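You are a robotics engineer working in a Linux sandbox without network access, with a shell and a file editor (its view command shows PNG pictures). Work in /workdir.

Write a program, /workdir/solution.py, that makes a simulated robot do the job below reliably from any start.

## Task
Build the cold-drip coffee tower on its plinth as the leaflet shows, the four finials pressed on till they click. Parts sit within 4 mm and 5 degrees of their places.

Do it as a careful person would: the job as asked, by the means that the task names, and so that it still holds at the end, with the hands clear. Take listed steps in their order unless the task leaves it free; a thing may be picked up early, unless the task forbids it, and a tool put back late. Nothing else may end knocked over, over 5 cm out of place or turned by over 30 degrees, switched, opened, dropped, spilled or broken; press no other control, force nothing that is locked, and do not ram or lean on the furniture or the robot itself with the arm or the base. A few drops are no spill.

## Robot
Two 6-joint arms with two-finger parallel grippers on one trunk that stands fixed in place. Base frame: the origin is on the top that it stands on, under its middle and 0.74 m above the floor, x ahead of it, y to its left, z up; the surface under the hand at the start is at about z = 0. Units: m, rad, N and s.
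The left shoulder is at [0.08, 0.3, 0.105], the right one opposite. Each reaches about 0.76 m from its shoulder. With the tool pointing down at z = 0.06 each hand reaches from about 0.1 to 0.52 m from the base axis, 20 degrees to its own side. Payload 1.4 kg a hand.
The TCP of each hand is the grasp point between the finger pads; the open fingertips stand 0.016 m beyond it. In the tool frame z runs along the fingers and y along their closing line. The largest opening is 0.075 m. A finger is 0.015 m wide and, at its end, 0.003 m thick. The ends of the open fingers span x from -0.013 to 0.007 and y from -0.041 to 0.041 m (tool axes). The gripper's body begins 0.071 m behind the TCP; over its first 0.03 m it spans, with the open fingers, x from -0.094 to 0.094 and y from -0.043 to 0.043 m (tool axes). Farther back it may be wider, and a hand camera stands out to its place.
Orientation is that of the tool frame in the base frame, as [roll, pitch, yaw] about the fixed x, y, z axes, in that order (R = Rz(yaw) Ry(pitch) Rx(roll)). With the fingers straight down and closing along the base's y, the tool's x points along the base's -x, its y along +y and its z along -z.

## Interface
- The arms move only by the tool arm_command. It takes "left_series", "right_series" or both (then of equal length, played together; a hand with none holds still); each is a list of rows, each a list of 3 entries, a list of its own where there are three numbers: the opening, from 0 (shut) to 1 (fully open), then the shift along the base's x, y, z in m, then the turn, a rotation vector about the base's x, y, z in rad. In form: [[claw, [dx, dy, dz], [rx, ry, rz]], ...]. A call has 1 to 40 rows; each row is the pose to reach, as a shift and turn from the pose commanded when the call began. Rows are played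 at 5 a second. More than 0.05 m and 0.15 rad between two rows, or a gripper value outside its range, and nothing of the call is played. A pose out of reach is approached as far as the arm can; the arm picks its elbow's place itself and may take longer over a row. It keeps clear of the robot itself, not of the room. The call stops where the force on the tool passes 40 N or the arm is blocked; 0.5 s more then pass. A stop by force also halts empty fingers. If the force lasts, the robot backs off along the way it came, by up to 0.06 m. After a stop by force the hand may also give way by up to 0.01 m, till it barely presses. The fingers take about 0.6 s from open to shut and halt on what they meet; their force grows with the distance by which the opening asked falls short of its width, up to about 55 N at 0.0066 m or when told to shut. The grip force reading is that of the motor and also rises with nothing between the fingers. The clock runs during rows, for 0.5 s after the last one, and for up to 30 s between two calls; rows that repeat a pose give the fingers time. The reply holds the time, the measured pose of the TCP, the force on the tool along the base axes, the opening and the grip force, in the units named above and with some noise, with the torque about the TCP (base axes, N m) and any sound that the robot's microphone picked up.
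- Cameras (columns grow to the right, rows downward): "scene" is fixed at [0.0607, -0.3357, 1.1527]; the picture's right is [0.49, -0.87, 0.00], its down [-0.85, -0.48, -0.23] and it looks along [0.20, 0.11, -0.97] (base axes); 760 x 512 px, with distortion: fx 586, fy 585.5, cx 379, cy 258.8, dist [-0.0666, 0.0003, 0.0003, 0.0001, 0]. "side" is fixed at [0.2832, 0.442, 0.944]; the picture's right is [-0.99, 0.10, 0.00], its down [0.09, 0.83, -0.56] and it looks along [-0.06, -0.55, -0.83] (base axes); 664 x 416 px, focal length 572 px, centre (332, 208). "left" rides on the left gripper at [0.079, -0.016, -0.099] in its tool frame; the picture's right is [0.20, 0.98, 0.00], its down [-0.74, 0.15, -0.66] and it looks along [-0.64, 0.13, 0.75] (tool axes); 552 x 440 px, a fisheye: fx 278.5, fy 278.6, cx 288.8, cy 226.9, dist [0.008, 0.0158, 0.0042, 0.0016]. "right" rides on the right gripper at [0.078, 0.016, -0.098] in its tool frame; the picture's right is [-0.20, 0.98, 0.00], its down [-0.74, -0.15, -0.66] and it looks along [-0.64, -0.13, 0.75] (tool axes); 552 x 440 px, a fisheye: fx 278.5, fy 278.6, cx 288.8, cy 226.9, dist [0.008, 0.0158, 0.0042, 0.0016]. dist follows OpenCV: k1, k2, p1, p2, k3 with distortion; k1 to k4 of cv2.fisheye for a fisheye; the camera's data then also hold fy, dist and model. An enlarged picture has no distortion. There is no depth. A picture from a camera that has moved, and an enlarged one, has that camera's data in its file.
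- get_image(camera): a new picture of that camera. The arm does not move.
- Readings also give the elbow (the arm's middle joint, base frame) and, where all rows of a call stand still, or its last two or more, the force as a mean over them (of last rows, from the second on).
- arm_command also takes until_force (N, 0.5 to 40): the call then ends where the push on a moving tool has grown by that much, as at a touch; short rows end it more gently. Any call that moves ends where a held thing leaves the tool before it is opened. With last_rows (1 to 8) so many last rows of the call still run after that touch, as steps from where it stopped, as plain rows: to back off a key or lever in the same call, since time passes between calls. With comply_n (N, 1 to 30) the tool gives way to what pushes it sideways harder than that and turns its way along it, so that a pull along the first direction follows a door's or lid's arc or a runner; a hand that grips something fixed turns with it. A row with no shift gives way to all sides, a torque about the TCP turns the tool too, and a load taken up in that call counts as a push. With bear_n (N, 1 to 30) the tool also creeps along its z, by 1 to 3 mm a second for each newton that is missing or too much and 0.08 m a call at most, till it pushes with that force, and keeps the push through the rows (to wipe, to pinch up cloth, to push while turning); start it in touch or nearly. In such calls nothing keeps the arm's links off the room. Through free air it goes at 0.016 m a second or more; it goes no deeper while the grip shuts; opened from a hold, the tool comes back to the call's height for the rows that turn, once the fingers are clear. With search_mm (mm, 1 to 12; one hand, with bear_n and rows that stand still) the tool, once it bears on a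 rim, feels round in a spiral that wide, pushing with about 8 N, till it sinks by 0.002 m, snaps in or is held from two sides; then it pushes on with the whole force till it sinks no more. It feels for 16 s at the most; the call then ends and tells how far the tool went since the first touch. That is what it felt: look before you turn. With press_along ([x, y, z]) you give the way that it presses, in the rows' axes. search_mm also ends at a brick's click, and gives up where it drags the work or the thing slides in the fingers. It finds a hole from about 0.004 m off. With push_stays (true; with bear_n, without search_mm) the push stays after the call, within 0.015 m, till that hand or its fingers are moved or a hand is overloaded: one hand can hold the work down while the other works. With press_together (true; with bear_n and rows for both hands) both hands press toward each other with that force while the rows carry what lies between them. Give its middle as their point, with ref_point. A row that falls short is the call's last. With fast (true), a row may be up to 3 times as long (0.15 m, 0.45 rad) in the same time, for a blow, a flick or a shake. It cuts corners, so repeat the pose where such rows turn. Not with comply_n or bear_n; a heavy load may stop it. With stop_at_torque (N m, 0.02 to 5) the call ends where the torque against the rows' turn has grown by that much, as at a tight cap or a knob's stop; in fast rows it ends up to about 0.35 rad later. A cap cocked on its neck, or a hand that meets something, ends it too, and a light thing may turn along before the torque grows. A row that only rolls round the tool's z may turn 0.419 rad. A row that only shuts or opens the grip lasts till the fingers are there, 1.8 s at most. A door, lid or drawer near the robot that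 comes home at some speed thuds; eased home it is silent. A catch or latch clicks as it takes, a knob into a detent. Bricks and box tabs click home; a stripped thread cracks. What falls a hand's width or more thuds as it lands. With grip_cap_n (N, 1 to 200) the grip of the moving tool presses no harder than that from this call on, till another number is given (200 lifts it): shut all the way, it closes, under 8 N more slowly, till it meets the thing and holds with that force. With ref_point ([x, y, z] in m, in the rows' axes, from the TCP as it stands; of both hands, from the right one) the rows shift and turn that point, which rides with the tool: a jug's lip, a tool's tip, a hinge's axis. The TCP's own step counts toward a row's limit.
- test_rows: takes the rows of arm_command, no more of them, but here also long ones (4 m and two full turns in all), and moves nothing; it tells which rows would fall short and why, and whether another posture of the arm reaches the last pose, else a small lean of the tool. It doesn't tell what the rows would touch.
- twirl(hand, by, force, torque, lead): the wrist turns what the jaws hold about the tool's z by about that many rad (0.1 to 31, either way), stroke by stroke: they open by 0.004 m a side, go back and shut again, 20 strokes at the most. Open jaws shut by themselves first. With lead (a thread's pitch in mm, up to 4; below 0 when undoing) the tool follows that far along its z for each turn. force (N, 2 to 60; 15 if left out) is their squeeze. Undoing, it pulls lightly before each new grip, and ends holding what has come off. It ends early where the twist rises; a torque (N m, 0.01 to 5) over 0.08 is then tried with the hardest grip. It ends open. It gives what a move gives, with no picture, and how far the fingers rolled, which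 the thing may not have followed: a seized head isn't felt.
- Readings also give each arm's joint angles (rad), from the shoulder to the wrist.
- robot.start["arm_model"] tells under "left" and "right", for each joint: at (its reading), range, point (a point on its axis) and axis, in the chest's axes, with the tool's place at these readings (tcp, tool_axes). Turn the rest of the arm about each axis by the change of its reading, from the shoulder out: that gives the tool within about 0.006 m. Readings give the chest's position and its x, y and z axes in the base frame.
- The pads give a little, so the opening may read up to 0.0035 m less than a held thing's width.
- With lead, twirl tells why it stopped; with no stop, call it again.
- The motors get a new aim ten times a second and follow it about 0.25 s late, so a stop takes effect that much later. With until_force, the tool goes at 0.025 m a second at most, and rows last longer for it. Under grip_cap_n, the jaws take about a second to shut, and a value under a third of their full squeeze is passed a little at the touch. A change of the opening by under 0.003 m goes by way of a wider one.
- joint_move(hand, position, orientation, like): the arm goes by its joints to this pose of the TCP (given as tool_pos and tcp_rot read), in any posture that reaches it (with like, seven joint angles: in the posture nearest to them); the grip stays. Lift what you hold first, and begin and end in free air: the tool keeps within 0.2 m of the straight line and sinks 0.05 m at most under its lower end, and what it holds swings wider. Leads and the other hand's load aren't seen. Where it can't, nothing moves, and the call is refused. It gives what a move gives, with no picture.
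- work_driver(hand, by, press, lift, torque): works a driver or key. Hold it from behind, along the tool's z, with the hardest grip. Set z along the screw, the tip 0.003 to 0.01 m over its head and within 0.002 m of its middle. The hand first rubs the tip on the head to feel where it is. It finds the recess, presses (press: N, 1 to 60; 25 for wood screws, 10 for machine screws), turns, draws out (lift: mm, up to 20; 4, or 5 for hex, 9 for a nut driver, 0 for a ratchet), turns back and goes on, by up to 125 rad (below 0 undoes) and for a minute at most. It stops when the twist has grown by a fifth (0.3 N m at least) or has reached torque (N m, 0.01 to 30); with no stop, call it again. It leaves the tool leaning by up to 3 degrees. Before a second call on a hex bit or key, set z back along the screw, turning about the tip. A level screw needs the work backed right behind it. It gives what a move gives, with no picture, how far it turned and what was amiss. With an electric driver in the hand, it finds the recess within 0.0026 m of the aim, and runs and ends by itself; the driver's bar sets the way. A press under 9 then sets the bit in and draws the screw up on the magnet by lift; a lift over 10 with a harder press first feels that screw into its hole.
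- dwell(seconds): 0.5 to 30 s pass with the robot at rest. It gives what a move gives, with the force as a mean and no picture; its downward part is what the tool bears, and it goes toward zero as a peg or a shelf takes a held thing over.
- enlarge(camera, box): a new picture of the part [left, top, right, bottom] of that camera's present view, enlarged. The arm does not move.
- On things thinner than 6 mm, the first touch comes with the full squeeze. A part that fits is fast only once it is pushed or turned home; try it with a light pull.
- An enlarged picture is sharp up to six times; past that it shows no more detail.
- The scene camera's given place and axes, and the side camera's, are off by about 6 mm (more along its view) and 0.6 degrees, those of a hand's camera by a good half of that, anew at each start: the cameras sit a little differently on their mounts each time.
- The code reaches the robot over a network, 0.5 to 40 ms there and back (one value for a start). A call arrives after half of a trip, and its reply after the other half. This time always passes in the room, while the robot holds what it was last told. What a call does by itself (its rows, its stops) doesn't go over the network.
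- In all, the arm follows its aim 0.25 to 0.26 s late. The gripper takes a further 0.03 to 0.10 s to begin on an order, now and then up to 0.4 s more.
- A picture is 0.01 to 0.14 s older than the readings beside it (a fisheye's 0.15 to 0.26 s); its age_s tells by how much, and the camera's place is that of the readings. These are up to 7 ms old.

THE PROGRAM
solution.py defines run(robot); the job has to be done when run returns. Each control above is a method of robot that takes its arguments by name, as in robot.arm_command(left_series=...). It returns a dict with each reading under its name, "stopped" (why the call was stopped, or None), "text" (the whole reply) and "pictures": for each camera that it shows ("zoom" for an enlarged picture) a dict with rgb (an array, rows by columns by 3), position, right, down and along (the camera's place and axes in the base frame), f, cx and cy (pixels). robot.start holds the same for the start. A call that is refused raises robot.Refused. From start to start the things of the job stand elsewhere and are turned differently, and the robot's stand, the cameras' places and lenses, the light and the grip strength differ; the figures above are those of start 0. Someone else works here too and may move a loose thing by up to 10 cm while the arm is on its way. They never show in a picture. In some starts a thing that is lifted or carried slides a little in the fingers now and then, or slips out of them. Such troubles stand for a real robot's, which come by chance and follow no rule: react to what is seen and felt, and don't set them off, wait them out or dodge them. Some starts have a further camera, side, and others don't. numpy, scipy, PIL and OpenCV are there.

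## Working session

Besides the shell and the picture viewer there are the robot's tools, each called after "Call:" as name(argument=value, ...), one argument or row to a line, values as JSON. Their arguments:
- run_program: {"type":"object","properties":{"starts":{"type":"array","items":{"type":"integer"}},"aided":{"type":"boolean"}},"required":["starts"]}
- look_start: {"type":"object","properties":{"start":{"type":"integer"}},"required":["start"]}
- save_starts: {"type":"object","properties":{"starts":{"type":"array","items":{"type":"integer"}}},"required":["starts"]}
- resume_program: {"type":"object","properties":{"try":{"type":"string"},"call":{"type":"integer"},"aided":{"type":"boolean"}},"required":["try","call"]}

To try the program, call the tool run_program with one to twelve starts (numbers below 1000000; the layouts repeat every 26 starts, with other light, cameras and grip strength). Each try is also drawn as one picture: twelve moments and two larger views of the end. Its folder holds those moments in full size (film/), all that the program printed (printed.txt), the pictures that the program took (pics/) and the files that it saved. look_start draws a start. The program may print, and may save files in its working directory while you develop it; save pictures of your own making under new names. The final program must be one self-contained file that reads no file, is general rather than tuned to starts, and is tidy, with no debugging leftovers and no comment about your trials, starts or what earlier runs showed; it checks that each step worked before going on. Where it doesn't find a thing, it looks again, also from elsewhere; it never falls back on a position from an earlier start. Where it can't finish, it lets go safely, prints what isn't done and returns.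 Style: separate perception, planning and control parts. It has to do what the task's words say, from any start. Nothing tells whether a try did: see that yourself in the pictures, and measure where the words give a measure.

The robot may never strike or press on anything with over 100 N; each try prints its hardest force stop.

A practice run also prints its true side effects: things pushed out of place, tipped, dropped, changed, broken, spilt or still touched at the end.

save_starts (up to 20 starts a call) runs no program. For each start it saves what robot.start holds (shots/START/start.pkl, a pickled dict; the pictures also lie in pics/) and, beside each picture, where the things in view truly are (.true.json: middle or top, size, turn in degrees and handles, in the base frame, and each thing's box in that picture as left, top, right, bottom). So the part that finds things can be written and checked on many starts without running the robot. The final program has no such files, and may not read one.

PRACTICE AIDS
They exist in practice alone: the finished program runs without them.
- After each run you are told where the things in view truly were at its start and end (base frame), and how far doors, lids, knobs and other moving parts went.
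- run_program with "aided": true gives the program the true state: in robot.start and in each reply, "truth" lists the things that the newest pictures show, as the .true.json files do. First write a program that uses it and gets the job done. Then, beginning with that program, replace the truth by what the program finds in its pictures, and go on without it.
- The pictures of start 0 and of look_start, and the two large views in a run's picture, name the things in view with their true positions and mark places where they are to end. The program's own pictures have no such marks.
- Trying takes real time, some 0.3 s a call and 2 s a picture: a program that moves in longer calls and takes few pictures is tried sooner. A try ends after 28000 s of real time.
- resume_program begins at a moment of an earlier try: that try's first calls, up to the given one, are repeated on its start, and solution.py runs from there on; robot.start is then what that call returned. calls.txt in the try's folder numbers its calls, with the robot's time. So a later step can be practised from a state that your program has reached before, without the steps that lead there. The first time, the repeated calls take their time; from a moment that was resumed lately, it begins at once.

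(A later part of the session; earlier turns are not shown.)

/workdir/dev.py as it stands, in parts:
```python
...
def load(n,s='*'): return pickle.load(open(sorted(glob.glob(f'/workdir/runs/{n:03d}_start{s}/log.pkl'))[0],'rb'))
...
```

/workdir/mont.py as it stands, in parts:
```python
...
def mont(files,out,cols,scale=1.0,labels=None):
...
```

```bash
cd /workdir && cat src/*.py
```

```text
"""Builds the cold-drip coffee tower on its plinth, step by step as the leaflet shows."""

import itertools
from dataclasses import dataclass, field

import cv2
import numpy as np
from scipy.spatial import ConvexHull
from scipy.spatial.transform import Rotation
# ---------------------------------------------------------------- geometry

UP = np.array([0.0, 0.0, 1.0])


def rot_x(a):
    c, s = np.cos(a), np.sin(a)
    return np.array([[1, 0, 0], [0, c, -s], [0, s, c]])


def rot_y(a):
    c, s = np.cos(a), np.sin(a)
    return np.array([[c, 0, s], [0, 1, 0], [-s, 0, c]])


def rot_z(a):
    c, s = np.cos(a), np.sin(a)
    return np.array([[c, -s, 0], [s, c, 0], [0, 0, 1]])


def frame(rot=None, pos=None):
    m = np.eye(4)
    if rot is not None:
        m[:3, :3] = rot
    if pos is not None:
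        m[:3, 3] = pos
    return m


def shift(x, y, z):
    return frame(pos=(x, y, z))


def inverse(m):
    return frame(m[:3, :3].T, -m[:3, :3].T @ m[:3, 3])


def apply(m, points):
    return np.asarray(points, float) @ m[:3, :3].T + m[:3, 3]


def unit(v):
    return v / np.maximum(np.linalg.norm(v, axis=-1, keepdims=True), 1e-12)


def turn(rotvec):
    return cv2.Rodrigues(np.asarray(rotvec, float))[0]


def rotvec(rot):
    return Rotation.from_matrix(rot).as_rotvec()


def moved(m, step):
    """The frame m shifted by step[:3] and turned about its own origin by step[3:], in its parent's axes."""
    return frame(turn(step[3:]) @ m[:3, :3], m[:3, 3] + step[:3])


def step_between(a, b):
    """The step for which moved(a, step) is b."""
    return np.r_[b[:3, 3] - a[:3, 3], rotvec(b[:3, :3] @ a[:3, :3].T)]


def yaw_of(m):
    return np.arctan2(m[1, 0], m[0, 0])


def lean_of(m):
    return np.arccos(np.clip(m[2, 2], -1, 1))


def wrap(angle, period=2 * np.pi):
    return (angle + period / 2) % period - period / 2


def aligning(a, b):
    """The least rotation that takes the direction a to the direction b."""
    axis = np.cross(a, b)
    return turn(unit(axis) * np.arctan2(np.linalg.norm(axis), np.dot(a, b)))
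# ---------------------------------------------------------------- solids and their outlines

class Lathe:
    """A solid of revolution about z. The profile lists (radius, height) in mm, with the material to its left."""

    def __init__(self, profile, at=(0, 0), clear=False, plain=()):
        self.profile = np.array(profile, float) / 1000
        self.at = np.array([at[0], at[1], 0]) / 1000
        self.clear = clear
        self.plain = plain
        self.run = np.diff(self.profile, axis=0)
        self.normal = unit(self.run[:, ::-1] * [1, -1])

    def outline(self, eye):
        """Points and tangents of the creases and the silhouette as seen from eye, and which of them face it."""
        eye = eye - self.at
        found = [self._crease(i, eye) for i in range(1, len(self.profile) - 1)
                 if i not in self.plain and self.normal[i - 1] @ self.normal[i] < 0.85]
        found += [self._silhouette(i, eye) for i in range(len(self.run)) if abs(self.normal[i, 0]) > 0.1]
        points, tangents, facing = (np.concatenate(x) for x in zip(*found))
        return points + self.at, tangents, facing

    def _crease(self, i, eye):
        radius, height = self.profile[i]
        radial = circle(24 if radius < 0.006 else 40 if radius < 0.012 else 80)
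        points = radius * radial + height * UP
        faces = [np.sum((n[0] * radial + n[1] * UP) * unit(eye - points), axis=1) > 0.02
                 for n in self.normal[i - 1:i + 1]]
        convex = self.run[i - 1, 0] * self.run[i, 1] > self.run[i - 1, 1] * self.run[i, 0]
        return points, np.cross(UP, radial), faces[0] | faces[1] if convex or self.clear else faces[0] & faces[1]

    def _silhouette(self, i, eye):
        (nr, nz), count = self.normal[i], max(1, int(np.hypot(*self.run[i]) / 0.0015))
        radius, height = (self.profile[i] + np.outer((np.arange(count) + 0.5) / count, self.run[i])).T
        cosine = (nr * radius[0] + nz * (height[0] - eye[2])) / (nr * max(np.hypot(eye[0], eye[1]), 1e-6))
        sides = np.arctan2(eye[1], eye[0]) + np.array([1, -1]) * np.arccos(np.clip(cosine, -1, 1))
        radial = np.repeat(np.c_[np.cos(sides), np.sin(sides), [0, 0]], count, axis=0)
        points = np.tile(radius, 2)[:, None] * radial + np.tile(height, 2)[:, None] * UP
        tangents = unit(np.cross(nr * radial + nz * UP, eye - points))
        return points, tangents, np.full(2 * count, abs(cosine) < 1 and nr > 0)

    def hides(self, points, eye):
        if self.clear:
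            return np.zeros(len(points), bool)
        start, ray = sight_lines(points - self.at, eye - self.at)
        (r0, z0), (dr, dz) = self.profile[:-1].T[:, :, None], self.run.T[:, :, None]
        dz = np.where(np.abs(dz) < 1e-6, 1e-6, dz)
        base, slope = r0 + dr / dz * (start[:, 2] - z0), dr / dz * ray[:, 2]
        a = np.sum(ray[:, :2] ** 2, axis=1) - slope ** 2
        b = np.sum(start[:, :2] * ray[:, :2], axis=1) - base * slope
        c = np.sum(start[:, :2] ** 2, axis=1) - base ** 2
        with np.errstate(invalid="ignore", divide="ignore"):
            t = (-b + np.array([1, -1])[:, None, None] * np.sqrt(b * b - a * c)) / a
            along = (start[:, 2] + t * ray[:, 2] - z0) / dz
            return np.any((t > 0) & (t < 1) & (along > 0) & (along < 1), axis=(0, 1))


class Ring:
    """A level circle drawn on glass: the border of a band or, with a thickness, both sides of a bead."""

    def __init__(self, radius, height, thickness=0.0):
        self.radius, self.height, self.thickness = radius / 1000, height / 1000, thickness / 1000

    def outline(self, eye):
        radial = circle(64)
        points, tangents = self.radius * radial + self.height * UP, np.cross(UP, radial)
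        if self.thickness:
            aside = unit(np.cross(tangents, eye - points)) * self.thickness / 2
            points, tangents = np.r_[points + aside, points - aside], np.r_[tangents, tangents]
        return points, tangents, np.ones(len(points), bool)

    def hides(self, points, eye):
        return np.zeros(len(points), bool)


class Slab:
    """A board with rounded corners and through holes (x, y, radius), all in mm."""

    def __init__(self, length, width, bottom, top, corner=0.0, holes=()):
        self.half = np.array([length, width]) / 2000
        self.levels = np.array([bottom, top]) / 1000
        self.holes = np.array(holes, float).reshape(-1, 3) / 1000
        rim, outward = [], []
        for k in range(4):
            out, along = rot_z(k * np.pi / 2)[:, :2].T
            depth, reach = np.abs(np.array([out[:2], along[:2]])) @ (self.half - corner / 1000)
            offsets = np.linspace(-1, 1, int(reach / 0.001) + 2)[1:-1] * reach
            bend = np.linspace(0, np.pi / 2, int(corner) + 2)[1:-1]
            fan = np.outer(np.cos(bend), out) + np.outer(np.sin(bend), along)
            rim += [(depth + corner / 1000) * out + np.outer(offsets, along),
                    depth * out + reach * along + fan * corner / 1000]
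            outward += [np.tile(out, (len(offsets), 1)), fan]
        for x, y, radius in self.holes:
            radial = circle(24 if radius < 0.006 else 56)
            rim.append([x, y, 0] + radius * radial)
            outward.append(-radial)
        self.rim, self.outward = np.concatenate(rim), np.concatenate(outward)

    def outline(self, eye):
        wall = np.sum(self.outward * (eye - self.rim), axis=1) > 0
        points = np.r_[self.rim + self.levels[0] * UP, self.rim + self.levels[1] * UP]
        facing = np.r_[wall | (eye[2] < self.levels[0]), wall | (eye[2] > self.levels[1])]
        return points, np.tile(np.cross(UP, self.outward), (2, 1)), facing

    def hides(self, points, eye):
        start, ray = sight_lines(points, eye)
        ray = np.where(np.abs(ray) < 1e-9, 1e-9, ray)
        lower, upper = np.r_[-self.half, self.levels[0]], np.r_[self.half, self.levels[1]]
        t = np.sort([(lower - start) / ray, (upper - start) / ray], axis=0)
        enter, leave = np.maximum(t[0].max(axis=1), 0), np.minimum(t[1].min(axis=1), 1)
        hidden = leave > enter
        for x, y, radius in self.holes:
            ends = [np.linalg.norm((start + s[:, None] * ray)[:, :2] - [x, y], axis=1) for s in (enter, leave)]
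            hidden &= np.maximum(*ends) > radius
        return hidden


class Hull:
    """The convex hull of some corners (mm); it only hides what lies behind it."""

    def __init__(self, corners):
        self.planes = np.unique(ConvexHull(np.array(corners, float) / 1000).equations.round(6), axis=0)

    def hides(self, points, eye):
        start, ray = sight_lines(points, eye)
        gap, rate = start @ self.planes[:, :3].T + self.planes[:, 3], ray @ self.planes[:, :3].T
        t = -gap / np.where(np.abs(rate) < 1e-9, 1e-9, rate)
        return np.where(rate > -1e-9, t, 1).min(axis=1).clip(max=1) > np.where(rate < 0, t, 0).max(axis=1).clip(0)


def circle(count):
    angles = (np.arange(count) + 0.5) * 2 * np.pi / count
    return np.c_[np.cos(angles), np.sin(angles), np.zeros(count)]


def sight_lines(points, eye):
    """Segments (start, vector) to the eye that begin just clear of the points' own surface."""
    start = points + unit(eye - points) * 0.0012
    return start, eye - start


def dome(radius, height, first, last, count):
    """Profile points on a sphere about the given height, between two latitudes in degrees."""
    return [(radius * np.cos(a), height + radius * np.sin(a)) for a in np.radians(np.linspace(first, last, count))]
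def shape_of(*solids):
    return [(solid, np.eye(4)) for solid in solids]


def pin(bottom, top):
    """Profile of a chamfered brass pin."""
    return [(4, bottom), (4, top - 2), (2.4, top), (0, top)]


PINS = [(x, y) for x in (-52, 52) for y in (-18, 18)]
SHAPES = {
    "plinth": shape_of(Slab(168.8, 95.1, 4, 18),
                       Lathe([(31, 18), (33, 18), (33, 24), (31, 24), (31, 18), (33, 18)]),
                       *[Lathe([(0, 18), (3.8, 18), (3.8, 27.8), (2.9, 29), (0, 29)], at) for at in PINS]),
    "leg": shape_of(Lathe([(0, 0), (8.5, 0), (8.5, 84)] + pin(84, 105))),
    "post": shape_of(Lathe([(0, 0), (7, 0), (7, 78)] + pin(78, 98))),
    "shelf": shape_of(Slab(132, 58, 0, 10, 8, [(0, 0, 15.5)] + [(x, y, 4.8) for x, y in PINS])),
    "carafe": shape_of(Lathe([(0, 0), (28, 0), (28, 50), (22.5, 62), (0, 62)], clear=True, plain=(2, 3)),
                       Ring(22, 61, 2.5), Ring(28.3, 26), Ring(28.3, 38)),
    "cylinder": shape_of(Lathe([(0, 0), (14.5, 0), (14.5, 12), (0, 12)]),
                         Lathe([(0, 12), (23.5, 12), (23.5, 66), (0, 66)], clear=True, plain=(2,)),
                         Ring(22.5, 65, 2.5), Ring(23.7, 50, 1.0)),
    "flask": shape_of(Lathe([(0, 0), (14.5, 0), (14.5, 12), (0, 12)]),
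                      Lathe([(0, 12), (28, 12), (28, 72), (0, 72)], clear=True, plain=(2,)),
                      Ring(27, 71, 2.5), *[Ring(28.3, z, 1.0) for z in (32, 44, 56)]),
    "filter": shape_of(Lathe([(0, 0), (19.5, 0), (19.5, 6), (3, 6), (3, 46), (6, 46), (6, 58), (4, 60), (0, 60)])),
    "needle": shape_of(Lathe([(0, 0), (4, 0), (4, 14), (9, 14), (9, 18)] + pin(18, 94))),
    "lid": shape_of(Lathe([(5, 0), (24, 0), (24, 6), (29, 6), (29, 10), (11, 10), (11, 24), (5, 24), (5, 0)])),
    "finial": shape_of(Lathe([(0, 0), (7.5, 0)] + dome(9.5, 16, -38, 90, 12), plain=(2,))),
}
# ---------------------------------------------------------------- perception: pictures and outline fitting

class View:
    """One picture with its lens. Points are given in the camera's own frame."""

    DIRECTIONS = 12

    def __init__(self, picture):
        self.rgb = np.ascontiguousarray(picture["rgb"], np.uint8)
        self.size = np.array(self.rgb.shape[1::-1])
        self.focal = np.array([picture["f"], picture.get("fy", picture["f"])], float)
        self.centre = np.array([picture["cx"], picture["cy"]], float) - 0.5
        self.model, self.dist = picture.get("model"), picture.get("dist")
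        u, _, v = np.linalg.svd(np.array([picture["right"], picture["down"], picture["along"]], float).T)
        self.told_pose = frame(u @ v, picture["position"])
        self.image = cv2.GaussianBlur(np.sqrt(self.rgb.astype(np.float32) / 255 + 0.02), (0, 0), 0.7)
        self._responses = {}

    def project(self, points):
        points = np.atleast_2d(points)
        if self.model == "fisheye":
            radius = np.maximum(np.hypot(points[:, 0], points[:, 1]), 1e-9)
            angle = np.arctan2(radius, points[:, 2])
            flat = points[:, :2] * (angle * np.polyval(np.r_[self.dist[::-1], 1], angle ** 2) / radius)[:, None]
        else:
            flat = points[:, :2] / np.maximum(points[:, 2:], 1e-3)
            if self.model == "radial":
                k1, k2, p1, p2, k3 = self.dist
                (x, y), r2 = flat.T, np.minimum(np.sum(flat ** 2, axis=1), 3.0)
                flat = flat * np.polyval([k3, k2, k1, 1], r2)[:, None]
                flat += np.c_[2 * p1 * x * y + p2 * (r2 + 2 * x * x), p1 * (r2 + 2 * y * y) + 2 * p2 * x * y]
        return flat * self.focal + self.centre

    def slopes(self, points):
        """How the pixels change with the points: an array of 2 by 3 matrices."""
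        pixels = self.project(points)
        return np.stack([self.project(points + d) - pixels for d in np.eye(3) * 1e-5], axis=2) / 1e-5

    def inside(self, pixels, margin=0):
        return np.all((pixels >= margin) & (pixels <= self.size - 1 - margin), axis=-1)

    def sample(self, image, pixels):
        pixels = np.asarray(pixels, np.float32)
        return cv2.remap(image, pixels[..., 0], pixels[..., 1], cv2.INTER_LINEAR, borderMode=cv2.BORDER_REPLICATE)

    def responses(self, spread):
        """For each edge direction, a map of how near a clear edge of that direction is (0 to 1)."""
        if not self._responses:
            gx, gy = (cv2.Sobel(self.image, cv2.CV_32F, *order, scale=0.125) for order in ((1, 0), (0, 1)))
            xx, xy, yy = (cv2.GaussianBlur(np.sum(a * b, axis=2), (0, 0), 0.6) for a, b in ((gx, gx), (gx, gy), (gy, gy)))
            angle, strength = 0.5 * np.arctan2(2 * xy, xx - yy), np.sqrt(np.hypot(xx - yy, 2 * xy))
            self.noise = max(float(np.median(strength)), 0.001)
            clear = np.clip((strength - 2 * self.noise) / (5 * self.noise + 0.012), 0, 1)
            self._responses[0] = [clear * np.clip(1.3 - 2.6 * np.abs(np.sin(angle - k * np.pi / self.DIRECTIONS)), 0, 1)
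                                  for k in range(self.DIRECTIONS)]
        if spread not in self._responses:
            disc = cv2.getStructuringElement(cv2.MORPH_ELLIPSE, (2 * (spread // 2) + 1,) * 2)
            maps = [cv2.GaussianBlur(cv2.dilate(m.astype(np.float32), disc), (0, 0), 0.5 * spread)
                    for m in self._responses[0]]
            self._responses[spread] = np.pad(maps, ((0, 0), (1, 1), (1, 1)))
        return self._responses[spread]

    def support(self, pixels, normals, spread):
        """Edge response under each outline point; pixels may hold many placings of the outline."""
        direction = np.rint(np.arctan2(normals[:, 1], normals[:, 0]) / np.pi * self.DIRECTIONS).astype(int)
        index = np.clip(pixels + 1.5, 0, self.size + 1).astype(int)
        return self.responses(spread)[direction % self.DIRECTIONS, index[..., 1], index[..., 0]]

    def nearest_edges(self, pixels, normals, reach):
        """Distance along each normal to the likeliest edge within reach, and how clear that edge is."""
        offsets = np.arange(-np.ceil(reach) - 2, np.ceil(reach) + 2.1, 0.5)
        line = pixels[:, None] + offsets[:, None] * normals[:, None]
        along = normals[:, None, ::-1] * [1, -1]
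        profile = sum(self.sample(self.image, line + k * along) for k in (-1.5, 0, 1.5)) / 3
        strength = np.linalg.norm(profile[:, 2:] - profile[:, :-2], axis=2)
        before, peak, after = strength[:, :-2], strength[:, 1:-1], strength[:, 2:]
        offsets = offsets[2:-2]
        clear = np.clip((peak - 1.5 * self.noise) / (4 * self.noise + 0.008), 0, 1) * ((peak >= before) & (peak > after))
        best = np.argmax(clear * np.sqrt(peak) * np.exp(-2 * (offsets / reach) ** 2), axis=1)
        before, peak, after, clear = (x[np.arange(len(best)), best] for x in (before, peak, after, clear))
        return offsets[best] + 0.25 * (before - after) / np.minimum(before - 2 * peak + after, -1e-9), clear


@dataclass
class Outline:
    """The visible edges of a shape in one view, and how they move with a step of the shape's pose."""
    points: np.ndarray
    pixels: np.ndarray
    normals: np.ndarray
    motion: np.ndarray


def outline_of(view, shape, pose, occluders=()):
    """Outline of a shape (a list of solids, each with its own frame) whose pose is given in the camera's frame."""
    points, tangents = [], []
    for solid, place in shape:
        if not isinstance(solid, Hull):
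            place = pose @ place
            p, t, facing = solid.outline(inverse(place)[:3, 3])
            points.append(apply(place, p[facing]))
            tangents.append(t[facing] @ place[:3, :3].T)
    points, tangents = np.concatenate(points), np.concatenate(tangents)
    keep = view.inside(view.project(points), 3) & (points[:, 2] > 0.02)
    for solid, place in [(solid, pose @ place) for solid, place in shape] + list(occluders):
        back = inverse(place)
        keep[keep] = ~solid.hides(apply(back, points[keep]), back[:3, 3])
    points, slopes = points[keep], view.slopes(points[keep])
    normals = unit(np.einsum("nij,nj->ni", slopes, tangents[keep]))[:, ::-1] * [1, -1]
    motion = np.concatenate([slopes, np.cross((points - pose[:3, 3])[:, None], slopes)], axis=2)
    return Outline(points, view.project(points), normals, motion)


@dataclass
class Fit:
    """A fitted pose in the camera's frame, what the picture alone tells of it, and the share of edges found."""
    pose: np.ndarray
    information: np.ndarray
    pull: np.ndarray
    quality: float
    count: int


def search_pose(view, shape, pose, covariance, occluders=()):
    """The pose within the prior whose outline lies best on the picture's edges, by a narrowing random search."""
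    random = np.random.default_rng(0)
    values, vectors = np.linalg.eigh(covariance)
    root = vectors * np.sqrt(np.maximum(values, 1e-14))
    best, scatter, count = np.zeros((1, 6)), np.eye(6), 3000
    for _ in range(6):
        line = outline_of(view, shape, moved(pose, root @ best[0]), occluders)
        if len(line.points) < 12:
            break
        some = random.permutation(len(line.points))[:220]
        motion = (line.motion[some] @ root).astype(np.float32)
        blur = np.sqrt(np.mean(np.sum((motion @ scatter) ** 2, axis=2)))
        spread = int(2 ** np.clip(np.round(np.log2(max(blur, 1) / 2.5)), 0, 4))
        trials = np.r_[best, best[random.integers(len(best), size=count)] + random.normal(size=(count, 6)) @ scatter.T]
        pixels = line.pixels[some].astype(np.float32) + np.einsum(
            "nij,kj->kni", motion, (trials - best[0]).astype(np.float32), optimize=True)
        scores = view.support(pixels, line.normals[some], spread).mean(axis=1) - 0.002 * np.sum(trials ** 2, axis=1)
        best = trials[np.argsort(-scores)[:40]]
        if blur < 2.0:
            break
        stiffness = np.einsum("nij,nik->jk", motion, motion) / len(motion) / (0.45 * blur) ** 2
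        scatter, count = np.linalg.cholesky(np.linalg.inv(stiffness + 1.5 * np.eye(6))), 1500
    return moved(pose, root @ best[0])


def fit_pose(view, shape, pose, covariance, occluders=()):
    """Fits the shape to the picture, given a prior pose and the covariance of a step from it."""
    prior, stiffness = pose, np.linalg.inv(covariance + 1e-12 * np.eye(6))
    view.responses(1)
    pose = search_pose(view, shape, prior, covariance, occluders)
    for reach in (5.0, 4.0, 3.0, 2.0, 2.0):
        line = outline_of(view, shape, pose, occluders)
        if len(line.points) < 12:
            return Fit(prior, np.zeros((6, 6)), np.zeros(6), 0.0, 0)
        gaps, clear = view.nearest_edges(line.pixels, line.normals, reach)
        rows, off, step = np.einsum("ni,nij->nj", line.normals, line.motion), step_between(prior, pose), np.zeros(6)
        for _ in range(4):
            weights = clear * np.clip(1 - ((gaps - rows @ step) / reach) ** 2, 0, 1) ** 2
            weights = weights * min(1.0, 120 / max(weights.sum(), 1))
            information, pull = rows.T @ (weights[:, None] * rows), rows.T @ (weights * gaps)
            step = np.linalg.solve(information + stiffness, pull - stiffness @ off)
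        pose = moved(pose, step)
    found = (np.abs(gaps - rows @ step) < 1.2) * view.support(line.pixels, line.normals, 1).clip(0, 0.4) / 0.4
    return Fit(pose, information, pull - information @ step, float(found.mean()), len(gaps))
```

```bash
cd /workdir && cat xlib.py dev.py mont.py
```

```text
import time, pickle
import numpy as np
from scipy.spatial.transform import Rotation as Ro
np.set_printoptions(precision=4,suppress=True,linewidth=200)
def Rx(a): c,s=np.cos(a),np.sin(a); return np.array([[1,0,0],[0,c,-s],[0,s,c]])
def Ry(a): c,s=np.cos(a),np.sin(a); return np.array([[c,0,s],[0,1,0],[-s,0,c]])
def Rz(a): c,s=np.cos(a),np.sin(a); return np.array([[c,-s,0],[s,c,0],[0,0,1]])
def T(R=None,p=None):
    M=np.eye(4)
    if R is not None: M[:3,:3]=R
    if p is not None: M[:3,3]=p
    return M
SGN={'left':1,'right':-1}
LO=np.array([-2.583,-1.5359,0.0349,-1.5359,-1.5359,-2.0595]);HI=np.array([2.583,2.0595,3.0543,1.5359,1.5359,2.0595])
TOOL=np.array([[0,0,1.],[0,1,0],[-1,0,0]])
def qread(r,h):
    q=np.array(r[h+'_joint angles'],float);s=-SGN[h]
    return np.array([s*q[0],q[1],q[3],q[4],s*(q[5]-np.pi/2),s*q[6]])
def frames(h,q):
    F=[T(Rz(q[0]),[0.06,0.3*SGN[h],0.105])]
    F.append(F[-1]@T(Ry(q[1]),[0.02,0,0]))
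    F.append(F[-1]@T(Ry(q[2]-np.pi/2),[0,0,0.264]))
    F.append(F[-1]@T(Ry(q[3]),[0.245,0,0.06]))
    F.append(F[-1]@T(Rz(-q[4]),[0.074,0,0]))
    F.append(F[-1]@T(Rx(q[5])))
    F.append(F[-1]@T(TOOL,[0.1663,0,-0.044]))
    return F
def fk(h,q): return frames(h,q)[-1]
def ik(h,M):
    R=M[:3,:3]@TOOL.T
    W=M[:3,3]-R@[0.1663,0,-0.044]-[0.06,0.3*SGN[h],0.105]
    q0=np.arctan2(W[1],W[0]);B=Rz(-q0)@R
    q4=-np.arcsin(np.clip(B[1,0],-1,1));pit=np.arctan2(-B[2,0],B[0,0])
    C=Rz(q4)@Ry(-pit)@B;q5=np.arctan2(C[2,1],C[1,1])
    r=np.hypot(W[0],W[1])-0.02-0.074*np.cos(pit);z=W[2]+0.074*np.sin(pit)
    L2=np.hypot(.245,.06);d=np.hypot(r,z);c=(d*d-.264**2-L2**2)/(2*.264*L2)
    if abs(c)>1: return None
    e=np.arccos(c);q1=np.arctan2(r,z)-np.arctan2(L2*np.sin(e),.264+L2*np.cos(e));q2=e+np.arctan2(.06,.245)
    return np.array([q0,q1,q2,pit-q1-q2+np.pi/2,q4,q5])
def ok(q,m=0.0): return q is not None and (q>LO+m).all() and (q<HI-m).all()
def tool(p,yaw,tilt): return T(Rz(yaw)@Ry(np.pi-tilt),p)
def pose(r,h): return T(Ro.from_euler('xyz',r[h+'_tcp_rot']).as_matrix(),r[h+'_tool_pos'])
class X:
    def __init__(s,robot):
        s.robot=robot;s.r=robot.start;s.log=[]
        s.cmd={h:pose(s.r,h) for h in SGN};s.claw={h:1.0 for h in SGN}
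    def call(s,name,tag=None,**k):
        t=time.time();r=getattr(s.robot,name)(**k)
        if 'left_tool_pos' in r: s.r=r
        s.log.append(dict(name=name,tag=tag,args=k,r=r,dt=time.time()-t,cmd={h:s.cmd[h].copy() for h in SGN},last={a:b for a,b in s.r.items() if a not in('pictures','text')}))
        return r
    def rows(s,h,Ms,claw=None,tag=None,**k):
        if claw is not None: s.claw[h]=claw
        c=s.cmd[h]
        rows=[[s.claw[h],(M[:3,3]-c[:3,3]).tolist(),Ro.from_matrix(M[:3,:3]@c[:3,:3].T).as_rotvec().tolist()] for M in Ms]
        s.cmd[h]=Ms[-1].copy()
        r=s.call('arm_command',tag=tag,**{h+'_series':rows},**k)
        if r['stopped']: print('STOP',r['stopped'])
        return r
    def jmove(s,h,M,claw=None,tag=None,step=0.03):
        q1=ik(h,M);assert ok(q1),(h,q1);q0=ik(h,s.cmd[h])
        n=1
        while True:
            Ms=[fk(h,q0+(q1-q0)*(i+1)/n) for i in range(n)];P=[s.cmd[h]]+Ms
            if all(np.linalg.norm(a[:3,3]-b[:3,3])<step and Ro.from_matrix(a[:3,:3]@b[:3,:3].T).magnitude()<0.13 for a,b in zip(P,P[1:])):break
            n+=1
        for i in range(0,n,40): r=s.rows(h,Ms[i:i+40],claw,tag)
        return r
    def save(s,f='log.pkl'): pickle.dump(dict(start=s.robot.start,log=s.log),open(f,'wb'))
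def campose(p): 
    R=np.array([p['right'],p['down'],p['along']],float).T;u,_,v=np.linalg.svd(R);return T(u@v,p['position'])
def proj(p,P,C=None):
    C=campose(p) if C is None else C
    Q=(np.atleast_2d(P)-C[:3,3])@C[:3,:3];f=p['f'];fy=p.get('fy',f);m=p.get('model')
    if m=='fisheye':
        r=np.hypot(Q[:,0],Q[:,1]);th=np.arctan2(r,Q[:,2]);k=p['dist'];t2=th*th
        s=th*(1+t2*(k[0]+t2*(k[1]+t2*(k[2]+t2*k[3]))))/np.maximum(r,1e-12);x=Q[:,0]*s;y=Q[:,1]*s
    else:
        x=Q[:,0]/Q[:,2];y=Q[:,1]/Q[:,2]
        if m=='radial':
            k=p['dist'];r2=x*x+y*y;s=1+r2*(k[0]+r2*(k[1]+r2*k[4]))
            x,y=x*s+2*k[2]*x*y+k[3]*(r2+2*x*x),y*s+k[2]*(r2+2*y*y)+2*k[3]*x*y
    return np.c_[f*x+p['cx'],fy*y+p['cy']]
def zoomat(x,cam,P,rad,tag=None):
    p=x.robot.start['pictures'][cam]
    C=campose(p)
    if cam in SGN: C=pose(x.r,cam)@np.linalg.inv(pose(x.robot.start,cam))@C
    u=proj(p,P,C)[0];d=np.linalg.norm(np.array(P)-C[:3,3]);h=p['f']*rad/d;H,W=p['rgb'].shape[:2];w=h*W/H
    box=[max(0,u[0]-w),max(0,u[1]-h),min(W,u[0]+w),min(H,u[1]+h)]
    try: return x.call('enlarge',tag=tag,camera=cam,box=[int(b) for b in box])
    except x.robot.Refused as e: print('refused',e,box)
import glob,pickle,sys,time,os,json
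os.environ.setdefault('OMP_NUM_THREADS','1')
_src=''.join(open(f).read()+'\n\n' for f in sorted(glob.glob('/workdir/src/*.py')))
open('/workdir/v/_all.py','w').write(_src)
exec(compile(_src,'/workdir/v/_all.py','exec'))
from mont import mont
import xlib as xl
np.set_printoptions(precision=4,suppress=True,linewidth=200)
def load(n,s='*'): return pickle.load(open(sorted(glob.glob(f'/workdir/runs/{n:03d}_start{s}/log.pkl'))[0],'rb'))
def pics(L,pre=''):
    return [(l['tag'],list(l['r']['pictures'].values())[0],l) for l in L['log'] if l['tag'] and l['tag'].startswith(pre) and l['r'].get('pictures')]
def draw(view,shape,pose,occ=(),im=None,col=(255,0,0),s=2,crop=False):
    if im is None: im=cv2.resize(view.rgb,None,fx=s,fy=s,interpolation=cv2.INTER_CUBIC)
    l=outline_of(view,shape,pose,occ)
    for u in (l.pixels+0.5)*s-0.5: cv2.circle(im,tuple(np.rint(u*8).astype(int).tolist()),8,col,-1,cv2.LINE_AA,3)
    if crop and len(l.pixels):
        a=np.maximum(l.pixels.min(0)*s-25,0).astype(int);b=(l.pixels.max(0)*s+25).astype(int);im=im[a[1]:b[1],a[0]:b[0]]
    return im
def cov_world(C,sig):
    R=np.kron(np.eye(2),C[:3,:3].T);return R@np.diag(np.square(sig))@R.T
import sys
from PIL import Image, ImageDraw
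def mont(files,out,cols,scale=1.0,labels=None):
    ims=[Image.open(f).convert('RGB') if isinstance(f,str) else Image.fromarray(f) for f in files]
    ims=[i.resize((int(i.width*scale),int(i.height*scale)),Image.LANCZOS) for i in ims]
    w=max(i.width for i in ims);h=max(i.height for i in ims)
    rows=(len(ims)+cols-1)//cols
    M=Image.new('RGB',(w*cols,h*rows))
    d=ImageDraw.Draw(M)
    for k,i in enumerate(ims):
        M.paste(i,((k%cols)*w,(k//cols)*h))
        if labels: d.text(((k%cols)*w+3,(k//cols)*h+3),str(labels[k]),fill=(255,0,255))
    M.save(out)
if __name__=='__main__':
    mont(sys.argv[4:],sys.argv[1],int(sys.argv[2]),float(sys.argv[3]),[f[-28:] for f in sys.argv[4:]])
```

```bash
cd /workdir && cat f6.py f2.py && ls runs/006_start34 runs/006_start34/pics | head -40; ls shots/0 shots/0/pics; python3 -c "
import json;print(json.dumps(json.load(open('shots/0/pics/'+sorted(__import__('os').listdir('shots/0/pics'))[-1])))[:1500])"
```

```text
from dev import *
from scipy.optimize import least_squares
exec(open('f5.py').read().split('for s in (8,34)')[0])
def fkx(h,q,g):
    b=[[0.06,0.3*xl.SGN[h],0.105],[.02,0,0],[0,0,.264],[.245,0,.06],[.074,0,0],[0,0,0]];R=[rot_z(q[0]),rot_y(q[1]),rot_y(q[2]-np.pi/2),rot_y(q[3]),rot_z(-q[4]),rot_x(q[5])];M=np.eye(4)
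    for j in range(6): M=M@moved(shift(*b[j]),g[j])@frame(R[j])
    return M@frame(xl.TOOL,[.1663,0,-.044])
for s in (8,):
  for h in ('right','left'):
    R=[r for r in D[s] if r[0]=='hyspic '+h];mount=inverse(xl.pose(R[0][1],h))@View(R[0][3]).told_pose
    W0=None
    for r in R[::1 if h=='left' else 2]:
        q=xl.ik(h,xl.pose(r[1],h));W=xl.fk(h,q)@mount@r[4];W0=W if W0 is None else W0
        print(h,(q*1000).round(0)[:1],(step_between(W0,W)*1000).round(1),round(r[5],2))
for s in (8,34):
  for h in ('right','left'):
    R=[r for r in D[s] if r[0]=='cal '+h and r[5]>0.72]
    Q=[xl.ik(h,xl.pose(r[1],h)) for r in R];G=[grav(h,q) for q in Q]
    mount=inverse(xl.pose(R[0][1],h))@View(R[0][3]).told_pose
    E=[np.sign(xl.ik(h,r[2][h])-q) for r,q in zip(R,Q)]
    def res(x,mode,raw=False):
        W=frame(rot_z(-np.pi/2+x[2]),[.264+x[0],-.009+x[1],x[3]]);out=[]
        for r,q,g,e in zip(R,Q,G,E):
            qq=q+x[4:10]+x[16:22]*g+x[22:28]*np.tanh(g/.05)+x[28:34]*e+('s' in mode)*(x[70:76]*np.sin(q)+x[76:82]*np.cos(q))+('2' in mode)*(x[82:88]*np.sin(2*q)+x[88:94]*np.cos(2*q))
            C=fkx(h,qq,x[34:70].reshape(6,6)*('g' in mode))@moved(mount,x[10:16]);out.append(step_between(W,C@r[4]))
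        out=np.array(out)
        if raw: return out
        return np.r_[(out/([.0003]*3+[.002]*3)).ravel(),x[:4]/[.001,.001,.003,.001],x[4:10]/.05,x[10:13]/.004,x[13:16]/.008,x[16:22]/.02,x[22:34]/.02,x[34:70]/np.tile([.002]*3+[.01]*3,6),x[70:]/.02]
    for mode in ('g','s','s2','gs'):
        o=least_squares(res,np.zeros(94),args=(mode,),x_scale=0.01,max_nfev=5);x=o.x*1000
        print(s,h,len(R),'mode',mode,(res(o.x,mode,True).std(0)*1000).round(2),round(o.cost))
        if mode=='g' and s==8: print(x[34:70].reshape(6,6).round(1).ravel(),'\n off',x[4:10].round(1),'k',x[16:22].round(1),'bl',x[22:28].round(1),'dir',x[28:34].round(1))
from dev import *
def cam_cov(pose,st,sr):
    # camera uncertainty -> covariance of a step of the shape's pose (camera frame)
    p=pose[:3,3];J=np.eye(6);J[:3,3:]=-np.cross(np.eye(3),p)*1;J[:3,3:]=np.array([np.cross(e,p) for e in np.eye(3)]).T
    return J@np.diag([st**2]*3+[sr**2]*3)@J.T
if __name__=='__main__':
  out={}
  for s in (8,34):
    L=load(5,s);W=frame(rot_z(-np.pi/2),[.264,-.009,0]);ims=[];res=[];prev=None
    for t,p,l in pics(L):
        if t=='top':continue
        v=View(p);C=v.told_pose;P=inverse(C)@W
        f=fit_pose(v,SHAPES['plinth'],P,cam_cov(P,.012,.05))
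        if f.quality<0.6 and t.startswith('hys') and prev is not None: P=prev;f=fit_pose(v,SHAPES['plinth'],P,cam_cov(P,.003,.01))
        f=fit_pose(v,SHAPES['plinth'],f.pose,cam_cov(P,.004,.02));prev=f.pose
        res.append((t,l,p,f))
        if t.startswith('cal') and len(res)%8==1: ims.append(draw(v,SHAPES['plinth'],f.pose,crop=True))
    print([round(r[3].quality,2) for r in res])
    out[s]=[(t,l['last'],l['cmd'],p,f.pose,f.quality,f.information) for t,l,p,f in res]
    if s==8: mont(ims[:3],'v/a.png',3,0.8)
  pickle.dump(out,open('v/cal.pkl','wb'))
runs/006_start34:
calls.txt
film
film.png
log.pkl
pics
printed.txt
solution.py

runs/006_start34/pics:
000_left.json
000_left.png
000_right.json
000_right.png
000_scene.json
000_scene.png
000_side.json
000_side.png
005_zoom.json
005_zoom.png
007_zoom.json
007_zoom.png
009_zoom.json
009_zoom.png
012_zoom.json
012_zoom.png
014_zoom.json
014_zoom.png
016_zoom.json
016_zoom.png
019_zoom.json
019_zoom.png
021_zoom.json
021_zoom.png
150_zoom.json
150_zoom.png
154_zoom.json
154_zoom.png
157_zoom.json
157_zoom.png
shots/0:
pics
start.pkl

shots/0/pics:
000_left.json
000_left.png
000_left.true.json
000_right.json
000_right.png
000_right.true.json
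000_scene.json
000_scene.png
000_scene.true.json
000_side.json
000_side.png
000_side.true.json
{"time_s": 0.0, "things": [{"name": "wooden leg", "centre": [0.359, 0.138, 0.062], "size": [0.017, 0.017, 0.105], "yaw": -83.0, "tilt": 0, "foot_top_z": [0.009, 0.114], "box": [258, 345, 274, 375]}, {"name": "brass post", "centre": [0.412, 0.144, 0.058], "size": [0.014, 0.014, 0.098], "yaw": -83.0, "tilt": 0, "foot_top_z": [0.009, 0.107], "box": [225, 355, 241, 379]}, {"name": "wooden leg", "centre": [0.365, 0.087, 0.062], "size": [0.017, 0.017, 0.105], "yaw": -83.0, "tilt": 0, "foot_top_z": [0.009, 0.114], "box": [253, 314, 269, 345]}, {"name": "brass post", "centre": [0.419, 0.093, 0.058], "size": [0.014, 0.014, 0.098], "yaw": -83.0, "tilt": 0, "foot_top_z": [0.009, 0.107], "box": [221, 323, 237, 351]}, {"name": "wooden leg", "centre": [0.371, 0.035, 0.062], "size": [0.017, 0.017, 0.105], "yaw": -83.0, "tilt": 0, "foot_top_z": [0.009, 0.114], "box": [249, 285, 264, 317]}, {"name": "brass post", "centre": [0.425, 0.041, 0.058], "size": [0.014, 0.014, 0.098], "yaw": -83.0, "tilt": 0, "foot_top_z": [0.009, 0.107], "box": [217, 293, 233, 323]}, {"name": "wooden leg", "centre": [0.377, -0.017, 0.062], "size": [0.017, 0.017, 0.105], "yaw": -83.0, "tilt": 0, "foot_top_z": [0.009, 0.114], "box": [244, 257, 260, 289]}, {"name": "brass post", "centre": [0.431, -0.01, 0.058], "size": [0.014, 0.014, 0.098], "yaw": -83.0, "tilt": 0, "foot_top_z": [0.009, 0.107], "box": [214, 265, 229, 296]}, {"name": "tower shelf", "centre": [0.206, -0.035, 0.005], "size": [0.132, 0.058, 0.01], "yaw": -
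```

View /workdir/start0/pics/000_side.png

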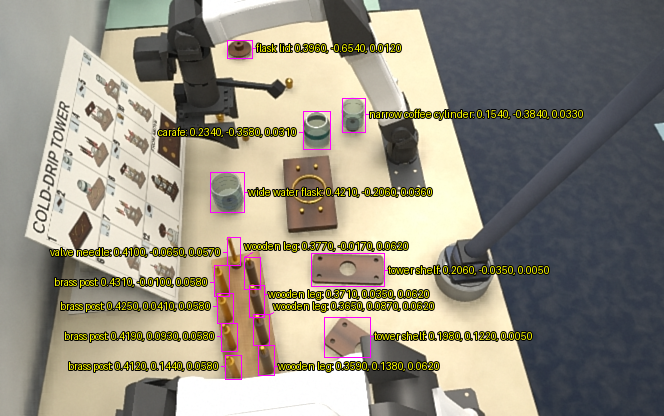

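View /workdir/start0/pics/000_scene.png

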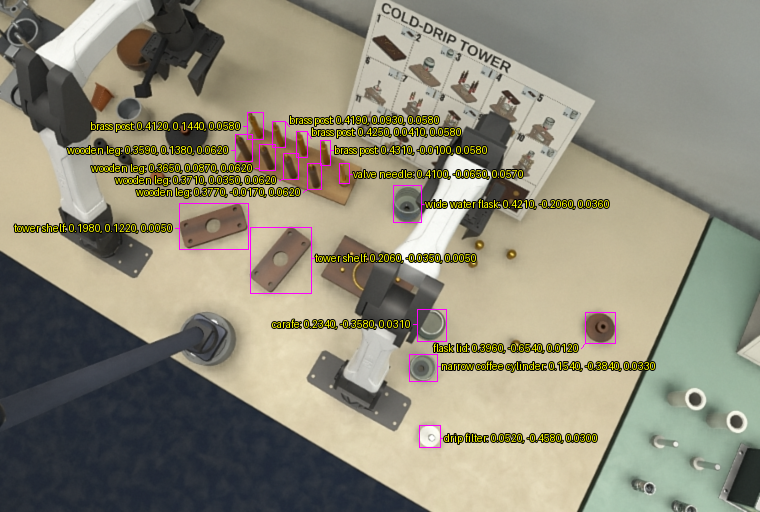

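```bash
cd /workdir && python3 -c "
import json,glob,numpy as np
from mont import mont
for s in range(13):
    T={}
    for f in glob.glob(f'shots/{s}/pics/*.true.json'):
        for t in json.load(open(f))['things']: T[(t['name'],tuple(t['centre']))]=t
    o=[]
    for (n,c),t in sorted(T.items()):
        if n in('brass post',):continue
        k={'wooden leg':'L','tower shelf':'S','carafe':'Ca','narrow coffee cylinder':'Cy','wide water flask':'Fl','drip filter':'Fi','valve needle':'N','flask lid':'Li'}.get(n,n)
        o.append('%s(%d,%d%s)'%(k,c[0]*100,c[1]*100,',%d'%t['yaw'] if k in 'SN' else ''))
    print(s,' '.join(o))
mont([f'shots/{s}/pics/000_scene.png' for s in (1,2,3,4,5,6,7,9,10,11,12,8)],'v/a.png',3,0.72,[1,2,3,4,5,6,7,9,10,11,12,8])
"
```

```text
0 Ca(23,-35) Fi(5,-45) Li(39,-65) Cy(15,-38) S(19,12,-42) S(20,-3,-8) N(41,-6,-83) Fl(42,-20) L(35,13) L(36,8) L(37,3) L(37,-1)
1 Ca(42,-31) Fi(21,-48) Li(33,-37) Cy(44,-47) S(14,17,-165) S(26,31,81) N(40,14,-104) Fl(13,-14) L(39,20) L(40,25) L(41,30) L(42,35)
2 Ca(27,-61) Fi(44,-28) Li(21,-73) Cy(16,-60) S(4,-16,0) S(13,0,-25) N(43,-13,-72) Fl(14,-45) L(34,5) L(35,0) L(37,-4) L(39,-9)
3 Ca(9,4) Fi(17,-17) Li(33,-16) Cy(38,-1) S(11,45,99) S(40,38,100) N(23,23,-101) Fl(11,-5) L(21,29) L(22,34) L(23,39) L(24,44)
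4 Ca(30,-56) Fi(35,-30) Li(10,-46) Cy(11,-12) S(12,17,-97) S(30,-1,-107) N(43,-16,-92) Fl(35,-44) L(40,-10) L(41,-5) L(41,0) L(41,4)
5 Ca(58,-32) Fi(25,-52) Li(16,-24) Cy(13,-6) S(19,25,53) S(40,-8,20) N(36,9,-92) Fl(36,-36) L(33,14) L(34,19) L(34,24) L(34,29)
6 Ca(32,-42) Fi(39,-17) Li(15,-52) Cy(38,-60) S(14,4,-100) S(24,9,-98) N(41,8,-78) Fl(49,-42) L(34,27) L(35,22) L(36,17) L(37,12)
7 Ca(53,-51) Fi(42,-34) Li(20,-38) Cy(40,-60) S(5,-11,-21) S(13,9,-35) N(32,-6,-97) Fl(33,-70) L(30,0) L(30,4) L(31,9) L(32,14)
8 Ca(27,-32) Fi(36,-12) Li(45,-15) Cy(39,7) S(18,34,-54) S(20,15,30) N(39,15,-78) Fl(39,-23) L(32,35) L(33,30) L(34,25) L(35,20)
9 Ca(56,-24) Fi(69,-32) Li(46,-55) Cy(45,-39) S(-2,-15,-20) S(36,-7,-103) N(18,-1,-74) Fl(39,-31) L(10,17) L(11,12) L(13,7) L(14,2)
10 Ca(44,-28) Fi(40,-10) Li(1,-15) Cy(15,2) S(23,21,-157) S(41,8,-141) N(43,20,-76) Fl(27,-42) L(36,39) L(37,34) L(38,29) L(40,24)
11 Ca(16,-30) Fi(30,-39) Li(14,-51) Cy(37,-49) S(7,-12,-89) S(40,-16,74) N(35,-1,-109) Fl(35,-66) L(35,4) L(36,9) L(38,14) L(40,19)
12 Ca(15,-32) Fi(36,-71) Li(13,-73) Cy(44,-50) S(14,-10,-76) S(57,-12,-136) N(32,-21,-91) Fl(30,-55) L(30,-16) L(30,-10) L(30,-5) L(30,0)
```

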